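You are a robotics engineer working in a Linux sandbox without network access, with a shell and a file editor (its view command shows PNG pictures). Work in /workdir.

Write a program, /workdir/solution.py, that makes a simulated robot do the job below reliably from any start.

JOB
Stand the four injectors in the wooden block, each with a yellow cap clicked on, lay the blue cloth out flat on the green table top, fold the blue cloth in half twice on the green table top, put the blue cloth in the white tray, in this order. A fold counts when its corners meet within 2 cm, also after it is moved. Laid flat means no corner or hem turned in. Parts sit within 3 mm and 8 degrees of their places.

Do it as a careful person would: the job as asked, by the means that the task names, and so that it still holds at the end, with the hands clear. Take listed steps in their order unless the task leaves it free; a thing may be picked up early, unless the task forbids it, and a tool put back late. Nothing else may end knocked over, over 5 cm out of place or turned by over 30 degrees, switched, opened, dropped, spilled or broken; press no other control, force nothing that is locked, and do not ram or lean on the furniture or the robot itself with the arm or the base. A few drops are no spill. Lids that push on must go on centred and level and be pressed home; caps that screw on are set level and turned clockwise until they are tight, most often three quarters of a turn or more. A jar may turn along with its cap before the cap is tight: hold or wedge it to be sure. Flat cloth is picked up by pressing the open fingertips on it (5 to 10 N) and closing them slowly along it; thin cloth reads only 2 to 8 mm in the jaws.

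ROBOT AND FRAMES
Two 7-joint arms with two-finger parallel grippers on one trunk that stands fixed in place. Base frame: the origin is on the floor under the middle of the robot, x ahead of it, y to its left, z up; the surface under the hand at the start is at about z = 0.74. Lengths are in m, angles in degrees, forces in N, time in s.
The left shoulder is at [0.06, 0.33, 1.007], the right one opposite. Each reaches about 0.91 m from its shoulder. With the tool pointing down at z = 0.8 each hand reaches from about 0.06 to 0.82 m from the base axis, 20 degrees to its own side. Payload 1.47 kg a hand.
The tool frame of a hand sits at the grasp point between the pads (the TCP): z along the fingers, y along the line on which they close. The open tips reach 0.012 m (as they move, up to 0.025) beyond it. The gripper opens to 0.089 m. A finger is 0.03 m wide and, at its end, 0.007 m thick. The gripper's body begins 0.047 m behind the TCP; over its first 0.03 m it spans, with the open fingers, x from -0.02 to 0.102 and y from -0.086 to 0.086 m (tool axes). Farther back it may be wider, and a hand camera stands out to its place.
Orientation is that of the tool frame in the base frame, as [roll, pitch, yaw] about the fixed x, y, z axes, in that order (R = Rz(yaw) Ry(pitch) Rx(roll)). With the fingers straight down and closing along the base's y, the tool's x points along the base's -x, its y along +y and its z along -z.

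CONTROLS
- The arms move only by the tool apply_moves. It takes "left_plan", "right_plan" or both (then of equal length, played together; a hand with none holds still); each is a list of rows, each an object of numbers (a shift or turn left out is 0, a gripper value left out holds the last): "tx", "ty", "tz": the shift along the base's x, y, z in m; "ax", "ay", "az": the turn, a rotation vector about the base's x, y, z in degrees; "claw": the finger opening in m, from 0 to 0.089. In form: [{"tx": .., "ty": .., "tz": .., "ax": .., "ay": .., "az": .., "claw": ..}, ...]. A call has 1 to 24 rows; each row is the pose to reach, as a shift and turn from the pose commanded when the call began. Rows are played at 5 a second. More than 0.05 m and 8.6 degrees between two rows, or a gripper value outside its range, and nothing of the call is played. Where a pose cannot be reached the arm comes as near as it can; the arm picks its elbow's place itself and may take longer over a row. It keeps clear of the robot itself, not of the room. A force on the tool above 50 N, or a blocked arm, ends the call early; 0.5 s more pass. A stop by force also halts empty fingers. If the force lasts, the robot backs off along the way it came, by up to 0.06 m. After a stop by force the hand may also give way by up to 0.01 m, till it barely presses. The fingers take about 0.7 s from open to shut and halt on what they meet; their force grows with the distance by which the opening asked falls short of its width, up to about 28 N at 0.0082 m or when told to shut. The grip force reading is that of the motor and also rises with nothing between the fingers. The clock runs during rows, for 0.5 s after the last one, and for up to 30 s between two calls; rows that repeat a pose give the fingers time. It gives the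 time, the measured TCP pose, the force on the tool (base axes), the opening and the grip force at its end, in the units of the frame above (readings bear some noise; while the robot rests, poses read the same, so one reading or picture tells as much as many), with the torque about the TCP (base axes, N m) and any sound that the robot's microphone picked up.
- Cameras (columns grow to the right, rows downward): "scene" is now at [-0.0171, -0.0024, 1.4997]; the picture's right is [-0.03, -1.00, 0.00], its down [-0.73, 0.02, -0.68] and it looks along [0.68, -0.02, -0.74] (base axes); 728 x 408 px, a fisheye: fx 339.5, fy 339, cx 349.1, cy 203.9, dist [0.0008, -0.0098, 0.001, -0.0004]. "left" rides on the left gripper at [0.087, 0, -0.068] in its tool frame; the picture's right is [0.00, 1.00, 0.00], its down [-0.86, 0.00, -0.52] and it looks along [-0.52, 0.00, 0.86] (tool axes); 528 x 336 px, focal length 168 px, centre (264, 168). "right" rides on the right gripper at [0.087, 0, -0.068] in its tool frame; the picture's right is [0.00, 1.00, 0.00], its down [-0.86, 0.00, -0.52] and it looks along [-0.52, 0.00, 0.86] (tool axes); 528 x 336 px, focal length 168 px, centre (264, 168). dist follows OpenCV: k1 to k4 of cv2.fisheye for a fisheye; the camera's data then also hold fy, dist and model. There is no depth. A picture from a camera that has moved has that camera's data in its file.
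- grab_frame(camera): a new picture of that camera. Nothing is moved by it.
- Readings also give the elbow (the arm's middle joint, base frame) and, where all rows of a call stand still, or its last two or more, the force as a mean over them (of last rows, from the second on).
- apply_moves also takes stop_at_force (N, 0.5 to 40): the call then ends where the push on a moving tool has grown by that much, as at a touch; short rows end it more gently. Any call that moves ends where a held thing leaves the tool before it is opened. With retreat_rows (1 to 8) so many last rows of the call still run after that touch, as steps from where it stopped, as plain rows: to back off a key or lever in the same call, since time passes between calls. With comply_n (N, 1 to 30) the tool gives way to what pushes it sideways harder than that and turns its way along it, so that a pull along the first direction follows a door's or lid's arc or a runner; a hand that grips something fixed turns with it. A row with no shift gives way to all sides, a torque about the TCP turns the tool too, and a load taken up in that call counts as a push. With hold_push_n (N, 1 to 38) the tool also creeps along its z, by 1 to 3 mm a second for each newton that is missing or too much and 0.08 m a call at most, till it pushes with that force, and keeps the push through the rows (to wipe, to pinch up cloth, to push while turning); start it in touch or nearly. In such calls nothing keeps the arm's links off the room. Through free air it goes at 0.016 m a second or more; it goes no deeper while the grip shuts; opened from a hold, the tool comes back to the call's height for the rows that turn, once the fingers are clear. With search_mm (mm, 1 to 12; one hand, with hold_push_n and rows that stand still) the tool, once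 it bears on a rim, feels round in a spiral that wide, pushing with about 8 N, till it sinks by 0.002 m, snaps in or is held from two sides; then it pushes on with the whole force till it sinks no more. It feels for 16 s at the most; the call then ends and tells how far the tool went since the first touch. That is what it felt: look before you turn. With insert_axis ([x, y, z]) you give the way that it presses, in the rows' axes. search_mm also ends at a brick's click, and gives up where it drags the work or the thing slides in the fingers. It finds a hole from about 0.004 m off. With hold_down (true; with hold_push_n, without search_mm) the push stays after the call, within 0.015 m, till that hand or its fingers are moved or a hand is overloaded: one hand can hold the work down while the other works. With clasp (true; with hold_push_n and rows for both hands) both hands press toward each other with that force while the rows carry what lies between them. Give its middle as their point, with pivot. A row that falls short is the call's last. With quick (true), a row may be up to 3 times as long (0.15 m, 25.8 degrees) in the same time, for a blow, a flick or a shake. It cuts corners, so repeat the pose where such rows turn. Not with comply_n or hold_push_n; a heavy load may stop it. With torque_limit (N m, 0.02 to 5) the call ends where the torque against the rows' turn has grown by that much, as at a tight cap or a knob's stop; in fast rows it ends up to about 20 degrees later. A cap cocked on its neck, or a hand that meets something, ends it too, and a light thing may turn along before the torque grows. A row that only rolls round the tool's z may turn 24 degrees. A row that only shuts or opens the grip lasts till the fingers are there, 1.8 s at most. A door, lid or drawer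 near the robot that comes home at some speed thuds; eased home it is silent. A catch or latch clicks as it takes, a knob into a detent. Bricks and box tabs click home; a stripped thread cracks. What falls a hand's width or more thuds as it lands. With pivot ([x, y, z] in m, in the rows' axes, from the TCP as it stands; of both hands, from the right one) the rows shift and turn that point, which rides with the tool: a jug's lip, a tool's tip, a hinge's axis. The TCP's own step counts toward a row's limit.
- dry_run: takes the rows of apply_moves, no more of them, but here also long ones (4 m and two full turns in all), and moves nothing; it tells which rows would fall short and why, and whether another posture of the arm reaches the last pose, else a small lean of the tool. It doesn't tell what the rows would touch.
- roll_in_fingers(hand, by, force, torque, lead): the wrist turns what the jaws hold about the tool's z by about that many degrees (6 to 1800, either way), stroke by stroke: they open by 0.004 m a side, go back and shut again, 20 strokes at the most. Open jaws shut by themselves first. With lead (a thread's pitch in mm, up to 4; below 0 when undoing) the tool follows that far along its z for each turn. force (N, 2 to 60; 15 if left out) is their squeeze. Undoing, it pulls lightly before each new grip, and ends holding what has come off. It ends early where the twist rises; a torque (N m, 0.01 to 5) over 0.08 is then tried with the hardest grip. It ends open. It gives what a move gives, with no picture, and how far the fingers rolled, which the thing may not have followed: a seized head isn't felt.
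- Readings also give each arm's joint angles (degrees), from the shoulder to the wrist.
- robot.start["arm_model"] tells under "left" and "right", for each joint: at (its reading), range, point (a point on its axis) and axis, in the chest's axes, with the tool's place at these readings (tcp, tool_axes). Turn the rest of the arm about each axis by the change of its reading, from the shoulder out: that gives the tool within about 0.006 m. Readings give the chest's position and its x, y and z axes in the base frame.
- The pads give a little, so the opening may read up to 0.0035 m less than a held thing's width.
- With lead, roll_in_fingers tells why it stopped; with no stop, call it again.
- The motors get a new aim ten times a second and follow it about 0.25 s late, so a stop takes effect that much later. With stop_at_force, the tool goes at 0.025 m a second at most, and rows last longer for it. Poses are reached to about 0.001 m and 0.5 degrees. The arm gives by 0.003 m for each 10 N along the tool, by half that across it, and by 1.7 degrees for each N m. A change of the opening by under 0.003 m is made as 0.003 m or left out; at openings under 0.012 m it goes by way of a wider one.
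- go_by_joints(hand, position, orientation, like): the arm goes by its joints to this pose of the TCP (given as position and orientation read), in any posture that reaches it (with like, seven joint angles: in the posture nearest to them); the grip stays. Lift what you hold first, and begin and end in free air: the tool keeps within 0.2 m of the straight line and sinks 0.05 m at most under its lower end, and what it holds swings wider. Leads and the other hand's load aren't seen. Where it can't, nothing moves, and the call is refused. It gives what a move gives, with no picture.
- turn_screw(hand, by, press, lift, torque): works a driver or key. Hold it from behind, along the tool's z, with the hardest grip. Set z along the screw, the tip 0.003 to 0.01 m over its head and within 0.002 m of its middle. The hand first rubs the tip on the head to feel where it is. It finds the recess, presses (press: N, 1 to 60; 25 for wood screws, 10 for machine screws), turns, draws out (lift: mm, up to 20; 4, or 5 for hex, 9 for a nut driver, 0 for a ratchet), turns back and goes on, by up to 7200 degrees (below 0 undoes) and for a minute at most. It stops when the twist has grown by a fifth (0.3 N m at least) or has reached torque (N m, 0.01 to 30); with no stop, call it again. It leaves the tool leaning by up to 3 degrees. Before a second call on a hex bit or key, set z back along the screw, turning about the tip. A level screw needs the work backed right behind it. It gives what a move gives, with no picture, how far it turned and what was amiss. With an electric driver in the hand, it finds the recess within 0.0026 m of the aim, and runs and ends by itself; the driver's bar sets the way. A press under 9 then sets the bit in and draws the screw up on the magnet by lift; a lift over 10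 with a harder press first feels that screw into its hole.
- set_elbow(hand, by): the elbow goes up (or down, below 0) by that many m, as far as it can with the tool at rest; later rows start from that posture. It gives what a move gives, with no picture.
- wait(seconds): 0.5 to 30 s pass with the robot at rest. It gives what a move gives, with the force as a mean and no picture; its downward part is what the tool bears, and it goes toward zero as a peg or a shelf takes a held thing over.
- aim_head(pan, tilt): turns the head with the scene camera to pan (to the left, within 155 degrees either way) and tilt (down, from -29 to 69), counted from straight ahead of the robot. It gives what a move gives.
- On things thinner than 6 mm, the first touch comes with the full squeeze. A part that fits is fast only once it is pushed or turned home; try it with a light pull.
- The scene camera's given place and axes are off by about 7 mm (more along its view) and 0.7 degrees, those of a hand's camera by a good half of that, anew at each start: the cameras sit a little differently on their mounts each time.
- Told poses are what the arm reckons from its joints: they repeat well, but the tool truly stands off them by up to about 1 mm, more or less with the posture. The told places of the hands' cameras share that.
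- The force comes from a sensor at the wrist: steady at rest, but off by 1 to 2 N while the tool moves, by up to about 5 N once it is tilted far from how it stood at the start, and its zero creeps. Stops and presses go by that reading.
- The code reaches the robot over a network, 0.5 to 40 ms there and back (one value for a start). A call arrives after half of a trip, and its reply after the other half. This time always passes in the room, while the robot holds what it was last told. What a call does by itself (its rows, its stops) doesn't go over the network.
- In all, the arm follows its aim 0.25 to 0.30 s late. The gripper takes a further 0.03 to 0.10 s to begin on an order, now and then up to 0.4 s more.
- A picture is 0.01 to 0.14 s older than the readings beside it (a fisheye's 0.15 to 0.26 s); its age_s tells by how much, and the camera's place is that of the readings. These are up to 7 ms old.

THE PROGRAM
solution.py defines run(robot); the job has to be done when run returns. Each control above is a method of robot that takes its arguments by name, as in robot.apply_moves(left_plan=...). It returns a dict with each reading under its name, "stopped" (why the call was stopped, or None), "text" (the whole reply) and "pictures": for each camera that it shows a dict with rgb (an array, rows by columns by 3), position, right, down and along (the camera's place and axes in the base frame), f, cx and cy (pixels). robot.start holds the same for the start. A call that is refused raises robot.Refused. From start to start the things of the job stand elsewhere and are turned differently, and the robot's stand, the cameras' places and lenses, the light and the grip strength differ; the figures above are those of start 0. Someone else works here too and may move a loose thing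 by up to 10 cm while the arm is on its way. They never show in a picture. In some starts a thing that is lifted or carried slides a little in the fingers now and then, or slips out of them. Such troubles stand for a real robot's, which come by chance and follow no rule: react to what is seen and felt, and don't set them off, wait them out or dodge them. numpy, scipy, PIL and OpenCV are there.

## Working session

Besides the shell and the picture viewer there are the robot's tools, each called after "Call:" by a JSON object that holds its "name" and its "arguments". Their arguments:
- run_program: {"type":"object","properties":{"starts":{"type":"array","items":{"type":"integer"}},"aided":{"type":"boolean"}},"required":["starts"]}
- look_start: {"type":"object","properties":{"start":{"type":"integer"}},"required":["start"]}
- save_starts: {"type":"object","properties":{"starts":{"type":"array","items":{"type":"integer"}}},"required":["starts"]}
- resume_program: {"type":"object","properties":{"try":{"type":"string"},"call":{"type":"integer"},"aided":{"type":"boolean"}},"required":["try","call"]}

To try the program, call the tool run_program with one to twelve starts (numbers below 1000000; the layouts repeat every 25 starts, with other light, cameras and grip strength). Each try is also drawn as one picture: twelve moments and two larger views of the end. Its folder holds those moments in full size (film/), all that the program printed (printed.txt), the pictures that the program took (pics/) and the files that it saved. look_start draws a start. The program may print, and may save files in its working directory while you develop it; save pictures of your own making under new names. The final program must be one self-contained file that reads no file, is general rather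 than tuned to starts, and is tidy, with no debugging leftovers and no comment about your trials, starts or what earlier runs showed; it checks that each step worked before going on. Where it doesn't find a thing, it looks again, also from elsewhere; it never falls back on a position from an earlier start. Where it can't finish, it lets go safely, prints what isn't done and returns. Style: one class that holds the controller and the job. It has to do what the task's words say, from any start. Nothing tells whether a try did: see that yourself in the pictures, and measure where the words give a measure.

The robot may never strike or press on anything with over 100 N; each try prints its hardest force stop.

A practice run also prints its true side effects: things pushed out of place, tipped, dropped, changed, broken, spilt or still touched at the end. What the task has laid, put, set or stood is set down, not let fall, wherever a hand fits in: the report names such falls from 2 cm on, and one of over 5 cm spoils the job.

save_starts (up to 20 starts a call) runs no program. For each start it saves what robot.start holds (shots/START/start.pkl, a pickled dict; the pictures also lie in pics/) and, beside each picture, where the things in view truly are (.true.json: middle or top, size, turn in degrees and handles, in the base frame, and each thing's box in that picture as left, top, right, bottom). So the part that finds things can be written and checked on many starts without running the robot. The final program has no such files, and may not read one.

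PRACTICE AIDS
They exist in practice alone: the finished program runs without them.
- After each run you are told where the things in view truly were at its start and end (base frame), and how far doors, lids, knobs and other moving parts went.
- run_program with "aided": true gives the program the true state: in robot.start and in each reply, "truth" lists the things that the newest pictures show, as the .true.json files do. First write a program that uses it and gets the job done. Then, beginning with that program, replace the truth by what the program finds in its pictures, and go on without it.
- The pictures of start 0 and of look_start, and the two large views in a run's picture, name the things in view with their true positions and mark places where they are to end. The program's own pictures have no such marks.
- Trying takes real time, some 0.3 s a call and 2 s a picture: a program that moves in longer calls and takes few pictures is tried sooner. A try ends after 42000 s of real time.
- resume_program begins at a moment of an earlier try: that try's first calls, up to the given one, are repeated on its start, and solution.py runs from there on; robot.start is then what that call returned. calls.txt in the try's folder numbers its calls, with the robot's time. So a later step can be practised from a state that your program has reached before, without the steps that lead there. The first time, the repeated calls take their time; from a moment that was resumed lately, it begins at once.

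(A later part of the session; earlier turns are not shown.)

Call:
{"name": "run_program", "arguments": {"starts": [0,1,2,4,6,7], "aided": true}}

```text
start 0: the program ran to its end; ended at 564 s after 284 calls; force stops 0; side effects: none; picture: runs/033_start0/film.png
truly, at the start (base frame, m): tested injector middle [0.479, 0.44, 0.765], turned 80.0 degrees; tested injector middle [0.352, 0.429, 0.765], turned 96.0 degrees; tested injector middle [0.52, 0.402, 0.802], turned -90.0 degrees; tested injector middle [0.52, 0.356, 0.802], turned -90.0 degrees; yellow dust cap middle [0.3, 0.455, 0.759], turned 31.0 degrees; yellow dust cap middle [0.314, 0.287, 0.747], turned -14.0 degrees; yellow dust cap middle [0.359, 0.501, 0.759], turned -96.0 degrees; yellow dust cap middle [0.324, 0.373, 0.759], turned 127.0 degrees; blue cloth middle [0.406, -0.185, 0.763], its own corners [[0.502, -0.134, 0.741], [0.456, -0.232, 0.741], [0.359, -0.194, 0.801], [0.428, -0.095, 0.741]], 21% lying open; green table top top [0.62, 0.24, 0.74], turned -90.0 degrees; cloth tray top [0.719, 0.362, 0.744], turned -97.0 degrees; carrying block middle [0.422, 0.425, 0.777], turned -90.0 degrees; injector board middle [0.43, 0.425, 0.77], turned -90.0 degrees; orange t-shirt middle [0.413, 0.705, 0.783], its own corners (two of the hem, then the upper outer ends) [[0.294, 0.705, 0.749], [0.452, 0.721, 0.745], [0.314, 0.589, 0.756], [0.336, 0.786, 0.749]], the middle of its top edge [0.541, 0.634, 0.746], 14% lying open; laundry tray middle [0.42, 0.697, 0.762], turned -90.0 degrees; white tray middle [0.719, 0.362, 0.751], turned -97.0 degrees
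truly, at the end (base frame, m): tested injector middle [0.479, 0.44, 0.765], turned 80.0 degrees; tested injector middle [0.352, 0.429, 0.765], turned 96.0 degrees; tested injector middle [0.52, 0.402, 0.802], turned -90.0 degrees; tested injector middle [0.52, 0.356, 0.802], turned -90.0 degrees; yellow dust cap middle [0.3, 0.455, 0.759], turned 31.0 degrees; yellow dust cap middle [0.314, 0.287, 0.747], turned -14.0 degrees; yellow dust cap middle [0.359, 0.501, 0.759], turned -96.0 degrees; yellow dust cap middle [0.324, 0.373, 0.759], turned 127.0 degrees; blue cloth middle [0.698, 0.333, 0.748], its own corners [[0.613, 0.26, 0.759], [0.626, 0.256, 0.764], [0.611, 0.282, 0.748], [0.619, 0.278, 0.745]], 28% lying open; green table top top [0.62, 0.24, 0.74], turned -90.0 degrees; cloth tray top [0.719, 0.362, 0.744], turned -97.0 degrees; white tray middle [0.719, 0.362, 0.751], turned -97.0 degrees; carrying block middle [0.422, 0.425, 0.777], turned -90.0 degrees; injector board middle [0.43, 0.425, 0.77], turned -90.0 degrees; folded orange t-shirt middle [0.744, 0.691, 0.769], turned -89.0 degrees; folded orange t-shirt middle [0.761, 0.696, 0.749], turned -91.0 degrees

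start 1: the program ran to its end; ended at 505 s after 246 calls; force stops 0; side effects: none; picture: runs/033_start1/film.png
truly, at the start (base frame, m): tested injector middle [0.57, 0.344, 0.802], turned -90.0 degrees; tested injector middle [0.57, 0.298, 0.802], turned -90.0 degrees; tested injector middle [0.57, 0.252, 0.802], turned -90.0 degrees; tested injector middle [0.57, 0.206, 0.802], turned -90.0 degrees; yellow dust cap middle [0.528, 0.278, 0.759], turned -95.0 degrees; yellow dust cap middle [0.524, 0.373, 0.759], turned 161.0 degrees; yellow dust cap middle [0.529, 0.33, 0.759], turned 143.0 degrees; yellow dust cap middle [0.407, 0.355, 0.759], turned 63.0 degrees; blue cloth middle [0.413, -0.366, 0.757], its own corners [[0.519, -0.292, 0.741], [0.479, -0.402, 0.741], [0.343, -0.378, 0.741], [0.331, -0.284, 0.741]], 29% lying open; green table top top [0.67, 0.09, 0.74], turned -90.0 degrees; cloth tray top [0.74, 0.275, 0.744], turned -90.0 degrees; carrying block middle [0.472, 0.275, 0.777], turned -90.0 degrees; injector board middle [0.48, 0.275, 0.77], turned -90.0 degrees; red peg middle [0.685, -0.255, 0.746], turned -4.0 degrees; orange t-shirt middle [0.463, 0.555, 0.783], its own corners (two of the hem, then the upper outer ends) [[0.344, 0.555, 0.749], [0.502, 0.571, 0.745], [0.364, 0.44, 0.756], [0.385, 0.636, 0.749]], the middle of its top edge [0.591, 0.484, 0.746], 14% lying open; yellow peg middle [0.685, -0.305, 0.746], turned 5.0 degrees
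truly, at the end (base frame, m): tested injector middle [0.57, 0.344, 0.802], turned -90.0 degrees; tested injector middle [0.57, 0.298, 0.802], turned -90.0 degrees; tested injector middle [0.57, 0.252, 0.802], turned -90.0 degrees; tested injector middle [0.57, 0.206, 0.802], turned -90.0 degrees; blue cloth middle [0.739, 0.263, 0.75], its own corners [[0.698, 0.158, 0.766], [0.683, 0.181, 0.75], [0.668, 0.19, 0.754], [0.669, 0.192, 0.747]], 27% lying open; green table top top [0.67, 0.09, 0.74], turned -90.0 degrees; cloth tray top [0.74, 0.275, 0.744], turned -90.0 degrees; white tray middle [0.74, 0.275, 0.751], turned -90.0 degrees; carrying block middle [0.472, 0.275, 0.777], turned -90.0 degrees; injector board middle [0.48, 0.275, 0.77], turned -90.0 degrees; folded orange t-shirt middle [0.796, 0.546, 0.769], turned -90.0 degrees; folded orange t-shirt middle [0.811, 0.548, 0.749], turned -92.0 degrees; orange t-shirt middle [0.463, 0.555, 0.783], its own corners (two of the hem, then the upper outer ends) [[0.344, 0.555, 0.749], [0.502, 0.571, 0.745], [0.364, 0.44, 0.756], [0.385, 0.636, 0.749]], the middle of its top edge [0.591, 0.484, 0.746], 14% lying open; laundry tray middle [0.47, 0.547, 0.762], turned -90.0 degrees

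start 2: the program ran to its end; ended at 477 s after 238 calls; force stops 1, the hardest at 50 N; side effects: none; picture: runs/033_start2/film.png
truly, at the start (base frame, m): tested injector middle [0.52, 0.394, 0.802], turned -90.0 degrees; tested injector middle [0.48, 0.324, 0.765], turned 97.0 degrees; tested injector middle [0.52, 0.302, 0.802], turned -90.0 degrees; tested injector middle [0.521, 0.179, 0.753], turned -173.0 degrees; yellow dust cap middle [0.368, 0.358, 0.759], turned 149.0 degrees; yellow dust cap middle [0.357, 0.415, 0.759], turned 63.0 degrees; yellow dust cap middle [0.311, 0.294, 0.759], turned 176.0 degrees; yellow dust cap middle [0.323, 0.23, 0.759], turned -57.0 degrees; blue cloth middle [0.406, -0.314, 0.758], its own corners [[0.52, -0.283, 0.758], [0.464, -0.36, 0.741], [0.353, -0.352, 0.741], [0.396, -0.221, 0.742]], 25% lying open; green table top top [0.62, 0.14, 0.74], turned -90.0 degrees; cloth tray top [0.728, 0.294, 0.744], turned -103.0 degrees; orange t-shirt middle [0.412, 0.605, 0.782], its own corners (two of the hem, then the upper outer ends) [[0.294, 0.605, 0.749], [0.452, 0.621, 0.745], [0.314, 0.49, 0.756], [0.336, 0.686, 0.749]], the middle of its top edge [0.541, 0.534, 0.746], 14% lying open; laundry tray middle [0.42, 0.597, 0.762], turned -90.0 degrees; carrying block middle [0.422, 0.325, 0.777], turned -90.0 degrees; injector board middle [0.43, 0.325, 0.77], turned -90.0 degrees
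truly, at the end (base frame, m): tested injector middle [0.52, 0.394, 0.802], turned -90.0 degrees; tested injector middle [0.48, 0.324, 0.765], turned 97.0 degrees; tested injector middle [0.52, 0.302, 0.802], turned -90.0 degrees; tested injector middle [0.575, 0.189, 0.752], turned 46.0 degrees; blue cloth middle [0.711, 0.3, 0.749], its own corners [[0.619, 0.259, 0.753], [0.617, 0.25, 0.752], [0.617, 0.249, 0.754], [0.618, 0.258, 0.746]], 26% lying open; green table top top [0.62, 0.14, 0.74], turned -90.0 degrees; cloth tray top [0.728, 0.294, 0.744], turned -103.0 degrees; white tray middle [0.728, 0.294, 0.751], turned -103.0 degrees; carrying block middle [0.422, 0.325, 0.777], turned -90.0 degrees; injector board middle [0.43, 0.325, 0.77], turned -90.0 degrees; folded orange t-shirt middle [0.744, 0.591, 0.769], turned -89.0 degrees; folded orange t-shirt middle [0.761, 0.596, 0.749], turned -91.0 degrees; orange t-shirt middle [0.412, 0.605, 0.782], its own corners (two of the hem, then the upper outer ends) [[0.294, 0.605, 0.749], [0.452, 0.621, 0.745], [0.314, 0.49, 0.756], [0.336, 0.686, 0.749]], the middle of its top edge [0.541, 0.534, 0.746], 14% lying open; laundry tray middle [0.42, 0.597, 0.762], turned -90.0 degrees

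start 4: the program ran to its end; ended at 480 s after 239 calls; force stops 0; side effects: none; picture: runs/033_start4/film.png
truly, at the start (base frame, m): tested injector middle [0.623, 0.387, 0.764], turned 27.0 degrees; tested injector middle [0.633, 0.459, 0.764], turned -16.0 degrees; tested injector middle [0.67, 0.352, 0.802], turned -90.0 degrees; tested injector middle [0.67, 0.306, 0.802], turned -90.0 degrees; yellow dust cap middle [0.485, 0.444, 0.759], turned -90.0 degrees; yellow dust cap middle [0.459, 0.243, 0.747], turned 0.0 degrees; yellow dust cap middle [0.487, 0.239, 0.747], turned 27.0 degrees; blue cloth middle [0.543, -0.251, 0.763], its own corners [[0.652, -0.252, 0.753], [0.571, -0.303, 0.741], [0.498, -0.261, 0.741], [0.58, -0.164, 0.742]], 22% lying open; green table top top [0.77, 0.19, 0.74], turned -90.0 degrees; cloth tray top [0.84, 0.375, 0.744], turned -90.0 degrees; carrying block middle [0.572, 0.375, 0.777], turned -90.0 degrees; injector board middle [0.58, 0.375, 0.77], turned -90.0 degrees
truly, at the end (base frame, m): tested injector middle [0.623, 0.387, 0.764], turned 27.0 degrees; tested injector middle [0.633, 0.459, 0.764], turned -16.0 degrees; tested injector middle [0.67, 0.352, 0.802], turned -90.0 degrees; tested injector middle [0.67, 0.306, 0.802], turned -90.0 degrees; yellow dust cap middle [0.485, 0.444, 0.759], turned -90.0 degrees; yellow dust cap middle [0.459, 0.243, 0.747], turned 0.0 degrees; yellow dust cap middle [0.677, 0.482, 0.749], turned 0.0 degrees; yellow dust cap middle [0.487, 0.239, 0.747], turned 27.0 degrees; blue cloth middle [0.583, 0.043, 0.75], its own corners [[0.513, 0.138, 0.741], [0.508, -0.042, 0.741], [0.508, -0.042, 0.743], [0.511, 0.124, 0.747]], 28% lying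 open; green table top top [0.77, 0.19, 0.74], turned -90.0 degrees; cloth tray top [0.84, 0.375, 0.744], turned -90.0 degrees; carrying block middle [0.572, 0.375, 0.777], turned -90.0 degrees; injector board middle [0.58, 0.375, 0.77], turned -90.0 degrees; orange t-shirt middle [0.563, 0.658, 0.783], its own corners (two of the hem, then the upper outer ends) [[0.444, 0.657, 0.749], [0.601, 0.674, 0.745], [0.465, 0.542, 0.756], [0.485, 0.739, 0.749]], the middle of its top edge [0.692, 0.587, 0.746], 14% lying open; laundry tray middle [0.57, 0.649, 0.762], turned -90.0 degrees

start 6: the program ran to its end; ended at 535 s after 273 calls; force stops 1, the hardest at 50 N; side effects: none; picture: runs/033_start6/film.png
truly, at the start (base frame, m): tested injector middle [0.283, 0.281, 0.765], turned 1.0 degrees; tested injector middle [0.47, 0.298, 0.802], turned -90.0 degrees; tested injector middle [0.431, 0.302, 0.765], turned -82.0 degrees; tested injector middle [0.29, 0.184, 0.764], turned 123.0 degrees; yellow dust cap middle [0.312, 0.333, 0.759], turned 59.0 degrees; yellow dust cap middle [0.48, 0.165, 0.747], turned -55.0 degrees; yellow dust cap middle [0.237, 0.203, 0.748], turned -90.0 degrees; yellow dust cap middle [0.251, 0.369, 0.759], turned -62.0 degrees; blue cloth middle [0.339, -0.38, 0.757], its own corners [[0.454, -0.371, 0.745], [0.395, -0.428, 0.741], [0.295, -0.393, 0.741], [0.236, -0.297, 0.741]], 29% lying open; green table top top [0.57, 0.09, 0.74], turned -90.0 degrees; cloth tray top [0.658, 0.263, 0.744], turned -88.0 degrees; carrying block middle [0.372, 0.275, 0.777], turned -90.0 degrees; injector board middle [0.38, 0.275, 0.77], turned -90.0 degrees; red peg middle [0.585, -0.255, 0.746], turned -4.0 degrees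; yellow peg middle [0.585, -0.305, 0.746], turned 5.0 degrees
truly, at the end (base frame, m): tested injector middle [0.283, 0.281, 0.765], turned 1.0 degrees; tested injector middle [0.47, 0.298, 0.802], turned -90.0 degrees; tested injector middle [0.431, 0.302, 0.765], turned -82.0 degrees; tested injector middle [0.291, 0.184, 0.765], turned 123.0 degrees; yellow dust cap middle [0.483, 0.166, 0.747], turned -53.0 degrees; yellow dust cap middle [0.237, 0.203, 0.748], turned -90.0 degrees; yellow dust cap middle [0.251, 0.369, 0.759], turned -62.0 degrees; blue cloth middle [0.649, 0.255, 0.752], its own corners [[0.562, 0.182, 0.747], [0.62, 0.16, 0.745], [0.589, 0.174, 0.747], [0.596, 0.175, 0.746]], 28% lying open; green table top top [0.57, 0.09, 0.74], turned -90.0 degrees; cloth tray top [0.658, 0.263, 0.744], turned -88.0 degrees; white tray middle [0.658, 0.263, 0.751], turned -88.0 degrees; carrying block middle [0.372, 0.275, 0.777], turned -90.0 degrees; injector board middle [0.38, 0.275, 0.77], turned -90.0 degrees; folded orange t-shirt middle [0.694, 0.543, 0.769], turned -89.0 degrees; folded orange t-shirt middle [0.711, 0.546, 0.749], turned -91.0 degrees; orange t-shirt middle [0.363, 0.555, 0.783], its own corners (two of the hem, then the upper outer ends) [[0.244, 0.555, 0.749], [0.402, 0.571, 0.745], [0.264, 0.439, 0.756], [0.286, 0.636, 0.749]], the middle of its top edge [0.491, 0.484, 0.746], 14% lying open

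start 7: the program ran to its end; ended at 500 s after 248 calls; force stops 0; side effects: none; picture: runs/033_start7/film.png
truly, at the start (base frame, m): tested injector middle [0.526, 0.408, 0.764], turned 25.0 degrees; tested injector middle [0.57, 0.348, 0.802], turned -90.0 degrees; tested injector middle [0.57, 0.302, 0.802], turned -90.0 degrees; tested injector middle [0.57, 0.256, 0.802], turned -90.0 degrees; yellow dust cap middle [0.361, 0.404, 0.759], turned 56.0 degrees; yellow dust cap middle [0.417, 0.417, 0.759], turned -14.0 degrees; yellow dust cap middle [0.423, 0.34, 0.759], turned 6.0 degrees; yellow dust cap middle [0.529, 0.365, 0.759], turned -113.0 degrees; blue cloth middle [0.448, -0.348, 0.76], its own corners [[0.546, -0.312, 0.741], [0.493, -0.415, 0.741], [0.369, -0.354, 0.741], [0.491, -0.298, 0.786]], 24% lying open; green table top top [0.67, 0.14, 0.74], turned -90.0 degrees; cloth tray top [0.778, 0.266, 0.744], turned -104.0 degrees; carrying block middle [0.472, 0.325, 0.777], turned -90.0 degrees; injector board middle [0.48, 0.325, 0.77], turned -90.0 degrees; orange t-shirt middle [0.463, 0.606, 0.783], its own corners (two of the hem, then the upper outer ends) [[0.344, 0.606, 0.749], [0.502, 0.622, 0.745], [0.364, 0.49, 0.756], [0.385, 0.687, 0.749]], the middle of its top edge [0.591, 0.534, 0.746], 14% lying open; laundry tray middle [0.47, 0.598, 0.762], turned -90.0 degrees
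truly, at the end (base frame, m): tested injector middle [0.526, 0.408, 0.764], turned 25.0 degrees; tested injector middle [0.57, 0.348, 0.802], turned -90.0 degrees; tested injector middle [0.57, 0.302, 0.802], turned -90.0 degrees; tested injector middle [0.57, 0.256, 0.802], turned -90.0 degrees; yellow dust cap middle [0.361, 0.404, 0.759], turned 56.0 degrees; blue cloth middle [0.758, 0.252, 0.75], its own corners [[0.655, 0.213, 0.747], [0.68, 0.186, 0.75], [0.661, 0.239, 0.745], [0.659, 0.205, 0.745]], 28% lying open; green table top top [0.67, 0.14, 0.74], turned -90.0 degrees; cloth tray top [0.778, 0.266, 0.744], turned -104.0 degrees; white tray middle [0.778, 0.266, 0.751], turned -104.0 degrees; carrying block middle [0.472, 0.325, 0.777], turned -90.0 degrees; injector board middle [0.48, 0.325, 0.77], turned -90.0 degrees; folded orange t-shirt middle [0.794, 0.591, 0.769], turned -89.0 degrees; folded orange t-shirt middle [0.811, 0.596, 0.749], turned -91.0 degrees
```

```bash
cd /workdir && ls && ls dev && wc -l dev/*.py && cat cl.sh cm.sh b.sh && ls runs 2>/dev/null | tail -20
```

```text
__pycache__
b.sh
cl.sh
cm.sh
data
dev
dev_old
lg.sh
lg2.sh
pics
runs
shots
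solution.py
start0
tab.py
v.sh
00_head.py
02_pictures.py
03_shapes.py
04_finding.py
05_planning.py
06_cloth.py
10_motion.py
11_looking.py
12_handling.py
13_injectors.py
14_cloth.py
15_folding.py
base0.py
build.py
built.py
dbg.py
e1.py
e10.py
e11.py
e12.py
e13.py
e14.py
e15.py
e16.py
e17.py
e2.py
e3.py
e4.py
e5.py
e6.py
e7.py
e8.py
e9.py
ecommon.py
ed.py
fake.py
mont.py
off.py
old14.txt
old14b.txt
show.py
t1.py
t2.py
t3.py
t4.py
tcommon.py
    97 dev/00_head.py
   119 dev/02_pictures.py
    95 dev/03_shapes.py
   308 dev/04_finding.py
   111 dev/05_planning.py
    67 dev/06_cloth.py
   212 dev/10_motion.py
   167 dev/11_looking.py
   168 dev/12_handling.py
   226 dev/13_injectors.py
   194 dev/14_cloth.py
    62 dev/15_folding.py
    33 dev/base0.py
     8 dev/build.py
  1926 dev/built.py
    67 dev/dbg.py
    30 dev/e1.py
    23 dev/e10.py
    14 dev/e11.py
    33 dev/e12.py
     7 dev/e13.py
     8 dev/e14.py
    67 dev/e15.py
    14 dev/e16.py
    30 dev/e17.py
    54 dev/e2.py
    26 dev/e3.py
    13 dev/e4.py
    15 dev/e5.py
    16 dev/e6.py
    24 dev/e7.py
    14 dev/e8.py
     9 dev/e9.py
     0 dev/ecommon.py
     6 dev/ed.py
    66 dev/fake.py
    15 dev/mont.py
    27 dev/off.py
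     9 dev/show.py
    15 dev/t1.py
    37 dev/t2.py
    32 dev/t3.py
    29 dev/t4.py
    23 dev/tcommon.py
  4516 total
#!/bin/bash
# condensed cloth log
python3 - "$@" <<'PY'
import sys,re,glob
for d in sorted(glob.glob('/workdir/runs/'+sys.argv[1]+'*')):
    print('==',d.split('/')[-1]); lo,hi=(int(x) for x in (sys.argv[2:4] or (0,99999))); n=0; taut=[]
    for l in open(d+'/log.txt'):
        l=re.sub(r'array|np.float64','',l.rstrip()); l=re.sub(r' +',' ',l).replace('[ ','[').replace(' ]',']')
        l=re.sub(r'(\.\d{4})\d+',r'\1',l).replace('; the commanded pose is now the measured one','').replace('apply_moves stopped in ','').replace('the held thing left the tool','LOST')
        if l.startswith(('cal',' File',' ^',' ~')) or l.endswith('can: row 1') or l.startswith(' elbow') or '^^' in l: continue
        m=re.search(r'#(\d+)',l); n=int(m[1]) if m else n
        if l.startswith(' taut'): w=l.split(); taut.append('%d:%.1f'%(float(w[1])*1000,float(w[2]))); continue
        if taut and lo<=n<=hi: print(' taut',*(taut if len(taut)<5 else [taut[0],'..']+taut[-3:]))
        taut=[]
        if ' pinch ' in l: l=re.sub(r"[{}'():]|, 0\.\d+\]",'',l).replace('left','L').replace('right','R')
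        if lo<=n<=hi: print(l[:170])
PY
#!/bin/bash
# montage of cloth pictures: cm.sh RUN scale starts...
python3 - "$@" <<'PY'
import sys,glob,cv2,numpy as np
run,sc=sys.argv[1],float(sys.argv[2]); rows=[]
for s in sys.argv[3:]:
    s,_,r=s.partition(':'); lo,hi=(int(x) for x in (r.split('-') if r else (0,9999)))
    ims=[]
    for f in sorted(glob.glob('/workdir/runs/%s_start%s/c0*.png'%(run,s))):
        n=int(f[-8:-4])
        if lo<=n<=hi:
            i=cv2.resize(cv2.imread(f)[10:235,15:-15],None,fx=sc,fy=sc,interpolation=cv2.INTER_AREA); cv2.putText(i,'%s:%d'%(s,n),(2,10),0,0.35,(0,255,255),1); ims.append(i)
    rows+=ims
cols=int(1500/rows[0].shape[1])
while len(rows)%cols: rows.append(rows[0]*0)
cv2.imwrite('/workdir/pics/m.png',np.vstack([np.hstack(rows[i:i+cols]) for i in range(0,len(rows),cols)]))
PY
#!/bin/bash
cd /workdir; (cat dev/ecommon.py; echo; cat "$@") > /tmp/x.py; python3 dev/build.py /tmp/x.py; python3 -m py_compile solution.py
031_start6
031_start8
032_start25
032_start26
032_start27
032_start28
032_start29
032_start30
032_start31
032_start32
032_start33
032_start35
032_start37
032_start38
033_start0
033_start1
033_start2
033_start4
033_start6
033_start7
```

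```bash
cd /workdir && cat dev/14_cloth.py
```

```text
    # ------------------------------------------------------------------ handling the cloth

    def choose_spot(self):
        """The roomiest place near the table's front edge for the cloth to lie flat."""
        scene, board = self.scene, self.scene.boxes["board"]
        grid = level_grid(at(board.top + [0.1, -0.4, 0], scene.table + 0.008), (0.3, 0.4), 0.005)
        views = [self.watch("right", at(board.top + [0.08, side, 0], scene.table + 0.36), grid[20:-20:20, 20:-20:20].reshape(-1, 3), attitude(0, -15))
                 for side in (-0.55, -0.4)]
        taken = ndimage.binary_dilation(evidence(views, "gaudy", grid)[0] > 0.45) & (inside_by(scene.edges, grid) > 0.02)
        taken |= np.min([box_distance(box, grid) for box in scene.boxes.values()], axis=0) < 0.003
        room = ndimage.distance_transform_cdt(~taken, metric="chessboard") * 0.005 - CLOTH / 2
        brink = np.abs(inside_by(scene.edges, grid) - CLOTH / 2 - 0.022)
        score = np.minimum(room, 0.04) - 2 * brink - 0.05 * np.abs(grid[..., 1] - board.top[1] + 0.35)
        self.taken = grid[taken]
        self.spot = at(grid[np.unravel_index(np.argmax(score), score.shape)], scene.table)
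        if DEBUG: print('spot', self.spot - board.top, room.flat[np.argmax(score)])

    def see_cloth(self, hand="right", near=None, sides=(0.06, -0.06), height=0.37, whole=True):
        """Look at the cloth from above, and from other places if it is not all in view."""
        near, cloth = self.spot if near is None else near, None
        for shift in ((0, 0), (0, -0.25), (0.15, 0), (0, 0.15)):
            middle = at((near if cloth is None else cloth.middle) + at(shift, 0) * (cloth is None), self.scene.table)
            targets = middle + lattice((-0.17, 0, 0.17), (-0.22, 0, 0.22), [0])
            views = [self.watch(hand, middle + [0, side, height], targets, attitude(0, -15)) for side in sides]
            cloth = find_cloth(views, self.scene)
            if cloth is not None and (not whole or cloth.whole and apart(cloth.middle, middle) < 0.2):
                break
        if cloth is None:
            raise Trouble("the blue cloth is not to be seen on the table")
        cloth.views = views
        return cloth

    def pinch_pose(self, hand, spot, yaw, opening):
        """The pose with both open fingertips just above the table at a spot, and its strain."""
        options = []
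        for pitch in (0, -8, 8, -16, 16, -24, 24, -32, 32):
            axes = attitude(yaw, pitch)
            place = at(spot, self.scene.table + 0.006 + 0.012 * abs(axes[2, 0])) - axes[:, 2] * tip_reach(opening)
            effort = max(strain(self.posture(hand, place + UP * rise, axes)) for rise in (0, 0.07))
            options.append((max(effort, 0.9) + abs(pitch) / 40, (place, axes)))
        return min(options, key=lambda option: option[0])

    def come_down(self, poses, opening):
        for hand in sorted(poses, key=lambda hand: apart(self.position(hand), self.spot)):
            self.travel(hand, self.leaning(hand, poses[hand][0] + UP * 0.07, poses[hand][1]), opening)
        self.follow({hand: [pose] for hand, pose in poses.items()}, step=0.02)

    def pinch(self, spots, opening=0.044):
        """Press the open fingertips on the cloth and close them along it; spots gives each hand its place and yaw."""
        hands = list(spots)
        for wider, aside in ((0, 0), (0.007, 0.003), (0.014, -0.003)):
            poses = {hand: self.pinch_pose(hand, spots[hand][0] + heading(spots[hand][1] + 90) * aside, spots[hand][1], opening + wider)[1]
                     for hand in hands}
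            self.come_down(poses, opening + wider)
            self.call("apply_moves", **{hand + "_plan": [{}] * 3 for hand in poses}, hold_push_n=7)
            openings = [*np.arange(opening + wider - 0.007, 0.0125, -0.007), 0, 0, 0, 0]
            rows = [{"claw": float(width), "tx": 0.0002 * (-1) ** index} for index, width in enumerate(openings)]
            self.call("apply_moves", **{hand + "_plan": rows for hand in poses}, hold_push_n=7)
            self.follow({hand: [self.position(hand) + UP * 0.012] for hand in poses}, step=0.01)
            if DEBUG: print('  #%d pinch' % self.n, {hand: ((self.tips(hand) - self.spot).round(3), round(spots[hand][1]), self.width(hand)) for hand in hands})
            hands = [hand for hand in hands if not 0.0018 < self.width(hand) < 0.0095]
            if not hands:
                return True
            self.let_go(*hands)
        return False

    def tips(self, hand):
        """Where the shut fingertips are."""
        return self.position(hand) + TIP * self.axes(hand)[:, 2]

    def has_cloth(self, *hands):
        return all(0.0008 < self.width(hand) < 0.02 for hand in hands)

    def pinch_tip(self, hand, tip, inward, goal, depth=0.031):
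        """The spot for a ridge along the middle of a tip, with the yaw from which its heading turns best to the goal."""
        spot, turn = tip + inward * depth, wrap(goal - bearing(inward))
        azimuth = self.azimuth(hand, spot)
        turn += azimuth - self.azimuth(hand, self.spot)
        self.facing[hand] = min((0, 180), key=lambda flip: max(abs(wrap(bearing(inward) + flip - azimuth) + part * turn) for part in (0, 1)))
        return {hand: (spot, bearing(inward) + self.facing[hand])}

    def carry(self, paths, headings, step=0.03, roll=0.0, slant=0.0):
        """Lead the fingertips through their points, the held cloth turned to these headings as far as the wrists allow."""
        poses = {}
        for hand, path in paths.items():
            axes, azimuth = self.axes(hand), self.azimuth(hand, self.position(hand))
            yaw = azimuth + wrap(bearing(axes[:, 0] + np.cross(axes[:, 1], -UP)) - azimuth)
            yaw += wrap(headings[hand] + self.facing[hand] - yaw)
            yaws = [np.clip(yaw, *(self.azimuth(hand, point) + np.array([-155, 155]))) for point in path]
            poses[hand] = [self.leaning(hand, point, trailing(yaw, roll, slant), TIP) for point, yaw in zip(path, yaws)]
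        self.follow(poses, step=step)
        return self.has_cloth(*paths)

    def lift(self, hands, by):
        self.follow({hand: [self.leaning(hand, self.tips(hand) + by, self.axes(hand), TIP)] for hand in hands}, step=0.02)

    def let_go(self, *hands, opening=0.03):
        self.grip(hands, opening)
        backs = {hand: self.position(hand) - self.axes(hand)[:, 2] * 0.045 for hand in hands}
        self.follow({hand: [back, back + UP * 0.05] for hand, back in backs.items()}, step=0.02)

    def set_down(self):
        """Bring the cloth down well within the table, if a hand still has it, and let go."""
        hands = [hand for hand in HANDS if self.has_cloth(hand)]
        for hand in set(HANDS) - set(hands):
            self.park(hand)
        if hands and max(self.tips(hand)[2] for hand in hands) > self.scene.table + 0.03:
            middle = np.mean([self.tips(hand) for hand in hands], axis=0)
            ways = at(self.spot + [0.03, -0.03, 0], middle[2]) - middle, self.spot + [0.03, -0.03, 0.025] - middle
            self.follow({hand: [self.position(hand) + way for way in ways] for hand in hands}, step=0.03)
        if hands:
            self.let_go(*hands)
        if "left" in hands:
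            self.park("left")

    def tighten(self, most):
        """Draw the hands apart until the cloth between them is taut; give half their distance."""
        way = unit(self.position("left") - self.position("right"))
        self.call("wait", seconds=0.5)
        rest = (self.force("right") - self.force("left")) @ way / 2
        while True:
            half = np.linalg.norm(self.tips("left") - self.tips("right")) / 2
            pull = (self.force("right") - self.force("left")) @ way / 2 - rest
            if DEBUG: print('   taut %.4f %.2f' % (half, pull), self.width("left"), self.width("right"))
            if pull > 0.8 or half > most or not self.has_cloth(*HANDS):
                return half
            if not self.follow({hand: [self.position(hand) + way * SIDE[hand] * 0.003] for hand in HANDS}):
                return half

    def clear_until(self, start, end):
        """The farthest point on the way from start to end that leaves room for the fingers."""
        points = start + np.linspace(0, 1, 41)[:, None] * (end - start)
        room = np.minimum(np.linalg.norm(points[:, None, :2] - self.taken[:, :2], axis=2).min(axis=1) - 0.03, inside_by(self.scene.edges, points) - 0.012)
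        blocked = np.flatnonzero(room < min(room[0], 0))
        return points[blocked[0] - 1] if len(blocked) else end

    def touch_pose(self, hand, spot, way, lean):
        """The pose with the shut fingertips just above a spot, broadside to a direction and leaning that way."""
        azimuth = self.azimuth(hand, spot)
        yaw = azimuth + wrap(bearing(way) + 90 - azimuth, 180)
        return self.leaning(hand, at(spot, self.scene.table + 0.009), spin(np.cross(UP, [max(way[0], 0), way[1], 0]) * np.radians(lean)) @ attitude(yaw), TIP)

    def drag(self, strokes, force=7):
        """Press the shut fingertips on the cloth and draw them along; strokes gives each hand its start and end."""
        strokes = {hand: (start, self.clear_until(start, end)) for hand, (start, end) in strokes.items()}
        middle = np.mean([start for start, _ in strokes.values()], axis=0)
        ways = {hand: unit(at(start - middle if len(strokes) > 1 else end - start, 0)) for hand, (start, end) in strokes.items()}
        poses = {hand: self.touch_pose(hand, start, ways[hand], 12 * (len(strokes) > 1)) for hand, (start, _) in strokes.items()}
        self.come_down(poses, 0.0)
        self.call("apply_moves", **{hand + "_plan": [{}] * 3 for hand in poses}, hold_push_n=force)
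        self.follow({hand: [self.leaning(hand, at(end, self.tips(hand)[2]), poses[hand][1], TIP)] for hand, (_, end) in strokes.items()},
                    step=0.015, hold_push_n=force)
        if DEBUG: print('  #%d drag' % self.n, *[(hand[0], ((strokes[hand][0] - self.spot)[:2] * 1000).round(), ((self.tips(hand) - self.spot) * 1000).round(), self.force(hand)) for hand in strokes])
        self.lift(strokes, UP * 0.07)

    def pull_out(self, cloth, direction):
        """Draw two opposite places of the cloth's rim apart, toward where they belong when it lies flat."""
        strokes = {}
        for hand in HANDS:
            way = heading(direction) * SIDE[hand]
            offsets = cloth.outline - cloth.middle
            rim = cloth.outline[np.argmax(offsets @ way - 0.3 * np.abs(offsets @ np.cross(UP, way)))]
            strokes[hand] = (rim + inward_from(cloth, rim) * 0.02, self.spot + way * (CLOTH / 2 - 0.012) / np.abs(way).max())
        self.drag(strokes)
        self.park("left")

    def take_edge(self, cloth, edge):
        """Pinch the two corners at the ends of an edge."""
        spots = {}
        for hand, tip in zip(HANDS, edge):
            spots.update(self.pinch_tip(hand, tip, inward_from(cloth, tip), -SIDE[hand] * 135))
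        return self.pinch(spots)

    def carry_edge(self, middles, half, turn=0.0):
        """Lead the middle of the edge that the hands hold through these points, turned so far from lying across."""
        return self.carry({hand: [middle + heading(turn + 90) * SIDE[hand] * half for middle in middles] for hand in HANDS},
                          {hand: turn - SIDE[hand] * 135 for hand in HANDS})

    def lay_flat(self):
        """Let the cloth hang from two corners in front of the table, and draw it on over the edge, which combs it out."""
        left, right = map(self.tips, HANDS)
        half, turn = min(apart(left, right) / 2 - 0.005, 0.118), wrap(bearing(left - right) - 90)
        middle, brink = at((left + right) / 2, self.spot[2]), self.spot - [inside_by(self.scene.edges, self.spot), 0, 0]
        self.lift(HANDS, UP * 0.04)
        for part in (0.0, 0.33, 0.67, 1.0):
            if not self.carry_edge([middle + (self.spot - middle) * part + UP * (0.15 + 0.18 * part)], half, turn * (1 - part)):
                return False
        half = self.tighten(0.15)
        self.cl("hang")
        path = [(-0.035, 0.33), (-0.035, 0.14), (0.04, 0.07), (0.14, 0.03), (0.25, 0.012)]
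        if not self.carry_edge([brink + [x, 0, z] for x, z in path[:3]], half): return False
        self.cl("over")
        return self.carry_edge([brink + [x, 0, z] for x, z in path[3:]] + [self.spot + [0.135, 0, 0.005]], half)
```

```bash
cd /workdir && cat dev/15_folding.py dev/e17.py dev/06_cloth.py
```

```text
    # ------------------------------------------------------------------ folding the cloth

    def first_fold(self, cloth):
        """Lift the cloth by the middles of two sides and draw it down doubled, with the crease ahead."""
        end = self.spot + [np.clip(self.chest[0] + 0.6 - self.spot[0], 0.05, 0.1), 0, 0]
        left, right = (edge_of(cloth, 1) + edge_of(cloth, -1)) / 2
        along = unit(right - left)
        self.facing, headings = dict.fromkeys(HANDS, 0), dict.fromkeys(HANDS, -90)
        if not self.pinch({"left": (left + along * 0.018, bearing(along)), "right": (right - along * 0.018, bearing(along))}, self.v["op1"]):
            return False
        half = apart(*map(self.tips, HANDS)) / 2
        self.lift(HANDS, UP * 0.08)
        path = [(-0.19, 0.19), (-0.19, 0.16), (-0.16, 0.11), (-0.1, 0.065), (-0.04, 0.025), (0, 0.011)]
        if not self.carry({hand: [end + [x, SIDE[hand] * half, z] for x, z in path] for hand in HANDS}, headings, 0.025, -self.v["roll1"]):
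            return False
        self.let_go(*HANDS, opening=0.022)
        return True

    def second_fold(self, cloth):
        """Lift the doubled cloth by its middle and draw it down doubled again; give the place where it was let go."""
        closed, loose = edge_of(cloth, 1).mean(axis=0), edge_of(cloth, -1).mean(axis=0)
        along, roll = unit(closed - loose), self.v["roll2"]
        self.facing = {"left": 0}
        self.park("right")
        if not self.pinch({"left": (closed - along * self.v["depth2"], bearing(along))}, self.v["op2"]):
            return None
        self.lift(["left"], UP * 0.16)
        self.cl("up2")
        path = [(-0.2, 0.17), (-0.16, 0.11), (-0.09, 0.075), (-0.01, 0.035), (0.03, 0.015)]
        if not self.carry({"left": [self.spot + [0, y, z] for y, z in path]}, {"left": 0}, 0.025, roll):
            return None
        place = self.tips("left")
        self.cl("laid2")
        self.let_go("left", opening=0.022)
        return place

    def put_in_tray(self, place):
        """Take the folded cloth by the crease that stands up at a place, draw it over the tray's rim and lay it in."""
        tray, here, roll = self.scene.boxes["tray"], at(place, self.scene.table), self.v["roll2"]
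        middle = at(tray.top, here[2]) - tray.turn[:, 0] * (self.v["depth2"] - 0.07)
        path = [middle + tray.turn[:, 1] * y + UP * z for y, z in ((-0.17, 0.055), (-0.07, 0.06), (0.02, 0.04), (0.055, 0.018))]
        for slant in range(0, 44, 4):
            axes = trailing(tray.yaw, -35, slant)
            postures = [self.posture("left", point - TIP * axes[:, 2], axes) for point in path]
            if all(joints is not None and joints[3] > 60 for joints in postures):
                break
        axes = trailing(0, roll, slant)
        place = place + UP * 0.012 * abs(axes[2, 0]) - TIP * axes[:, 2]
        self.travel("left", (place - axes[:, 2] * 0.07, axes), 0.045)
        self.move("left", place - axes[:, 2] * 0.02, axes, step=0.015)
        self.cl("retake", "left")
        for opening, short in ((0.032, 0.008), (0.02, 0.0)):
            self.move("left", place - axes[:, 2] * short, axes, opening)
        self.grip("left", 0)
        if DEBUG: print('  retake', slant, self.width("left"))
        self.carry({"left": [here + [0, 0.02, 0.035]]}, {"left": 0}, 0.02, -35, slant)
        self.cl("lift")
        held = self.carry({"left": [here + [max(middle[0] - here[0] - 0.07, 0), 0.06, 0.045], *path]}, {"left": tray.yaw}, 0.025, -35, slant)
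        self.cl("intray")
        self.let_go("left", opening=0.022)
        return held
def quick(j): return j.see_cloth(sides=(0,))
def flatten(j):
    c=j.see_cloth(near=j.spot+[0,-0.25,0]); goal=j.spot+[0.06,0.09,0]
    rim=c.outline[np.argmax(c.outline@heading(100))]
    j.drag({'right':(rim+inward_from(c,rim)*0.022,goal)})
    for d in j.v['dirs']:
        j.pull_out(quick(j),d)
    for n in range(2):
        c=j.see_cloth(); E=[e for e in whole_edges(c) if abs(e.turn)<105]; print('edges',[(round(e.cost,1),round(e.turn)) for e in whole_edges(c)[:4]])
        if n and is_flat(c): return c
        print('laid',j.take_edge(c,E[0].ends) and j.lay_flat()); j.set_down()
        c=quick(j)
        if c.share<0.96:
            j.pull_out(c,45); j.pull_out(quick(j),135)
    return j.see_cloth()
def variant(i):
    return dict(dirs=((135,45,135,45),(160,70,115,25))[i%2],roll1=22,op1=(0.04,0.05)[i//2%2],roll2=(-55,-40)[i//4%2],depth2=(0.095,0.075)[i%2],op2=0.07)
def run(robot):
    j=Dbg(robot); j.limit=520; t0=time.time(); j.v=variant(ORDER.index(START))
    try:
        j.set_up(); j.scene.heaps=[]; j.park('left'); j.choose_spot()
        c=flatten(j)
        if c.share>0.94:
            j.first_fold(c); j.set_down(); c=j.see_cloth()
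            pose=j.second_fold(c); j.set_down(); c=j.see_cloth(); j.park('right')
            j.put_in_tray(pose); j.see_cloth('left',j.scene.boxes['tray'].top,(0,),0.25,False)
        print('DONE',j.n,j.state['clock'],time.time()-t0)
    except Exception:
        import traceback; print(traceback.format_exc())
ORDER=[0,1,2,4,6,7,10,13]

# ---------------------------------------------------------------------- the cloth's outline

def find_cloth(views, scene):
    """The patch of the table that all views show blue: its points, outline and share of the whole cloth."""
    step = 0.002
    grid = level_grid(at(scene.boxes["board"].top + [0.15, -0.33, 0], scene.table + 0.003), (0.4, 0.5), step)
    shown, count = np.ones(grid.shape[:2]), np.zeros(grid.shape[:2])
    for view in views:
        pixels = project(view, grid)
        seen = sample(view.free, pixels) > 0.99
        shown, count = np.where(seen, np.minimum(shown, sample(view.maps["cloth"], pixels)), shown), count + seen
    mask = (shown > 0.5) & (count > 0) & (inside_by(scene.edges, grid) > -0.015) & (box_distance(scene.boxes["basket"], grid) > 0.03)
    labels, _ = ndimage.label(ndimage.binary_opening(mask))
    sizes = np.bincount(labels.ravel())[1:]
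    if not len(sizes) or sizes.max() * step ** 2 < 0.04 * CLOTH ** 2:
        return None
    mask = ndimage.binary_fill_holes(labels == 1 + np.argmax(sizes))
    columns, rows = max(cv2.findContours(mask.astype(np.uint8), cv2.RETR_EXTERNAL, cv2.CHAIN_APPROX_NONE)[0], key=len)[:, 0].T
    cloth = Record(points=grid[mask], outline=grid[rows, columns], share=mask.sum() * (step / CLOTH) ** 2,
                   whole=count[ndimage.binary_dilation(mask, iterations=2)].min() > 0)
    cloth.middle = cloth.points.mean(axis=0)
    box = cv2.boxPoints(cv2.minAreaRect(cloth.outline[:, :2].astype(np.float32)))
    cloth.frame = np.array(sorted((at(corner, grid[0, 0, 2]) for corner in box), key=lambda corner: bearing(corner - cloth.middle)))
    sides = [unit(b - a) for a, b in zip(cloth.frame, np.roll(cloth.frame, -1, axis=0))]
    cloth.corners = np.array([cloth.outline[np.argmax(cloth.outline @ (before - after))] for before, after in zip(np.roll(sides, 1, axis=0), sides)])
    return cloth


def inward_from(cloth, tip, reach=0.06):
    """The direction from a tip of the outline into the cloth."""
    return unit(cloth.points[np.linalg.norm(cloth.points - tip, axis=1) < reach].mean(axis=0) - tip)


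def edge_of(cloth, way):
    """The two far (1) or near (-1) corners, the left one first."""
    corners = cloth.corners[np.argsort(-way * cloth.corners[:, 0])[:2]]
    return corners[np.argsort(-corners[:, 1])]


def sharp_tips(cloth):
    """The tips of the outline, clockwise, each with the angle that the cloth fills around it."""
    outline = cloth.outline[::2]
    distances = np.linalg.norm(outline[:, None, :2] - cloth.points[::3, :2], axis=2)
    area = 3 * cloth.share * CLOTH ** 2 / len(cloth.points)
    angles = np.mean([(distances < reach).sum(axis=1) * area / (np.pi * reach ** 2) * 360 for reach in (0.025, 0.05)], axis=0)
    near = np.linalg.norm(outline[:, None] - outline, axis=2) < 0.03
    tips = [(outline[index], angles[index]) for index in range(len(outline))
            if angles[index] < 145 and index == np.argmin(np.where(near[index], angles, 360))]
    return sorted(tips, key=lambda tip: -bearing(tip[0] - cloth.middle))


def whole_edges(cloth):
    """Pairs of tips that may be the ends of one side, each with a cost; the left end first, as seen from the cloth."""
    edges = []
    for (left, left_angle), (right, right_angle) in permutations(sharp_tips(cloth), 2):
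        outward = np.cross(UP, unit(right - left))
        beyond = ((cloth.points - left) @ outward > 0.01).mean()
        cost = abs(apart(left, right) - CLOTH) / 0.02 + (abs(left_angle - 100) + abs(right_angle - 100)) / 20 + beyond / 0.04
        edges.append(Record(ends=(left, right), turn=bearing(outward), cost=cost))
    return sorted(edges, key=lambda edge: edge.cost)


def is_flat(cloth):
    sides = np.linalg.norm(cloth.corners - np.roll(cloth.corners, 1, axis=0), axis=1)
    return cloth.share > 0.95 and sides.min() > CLOTH - 0.02
```

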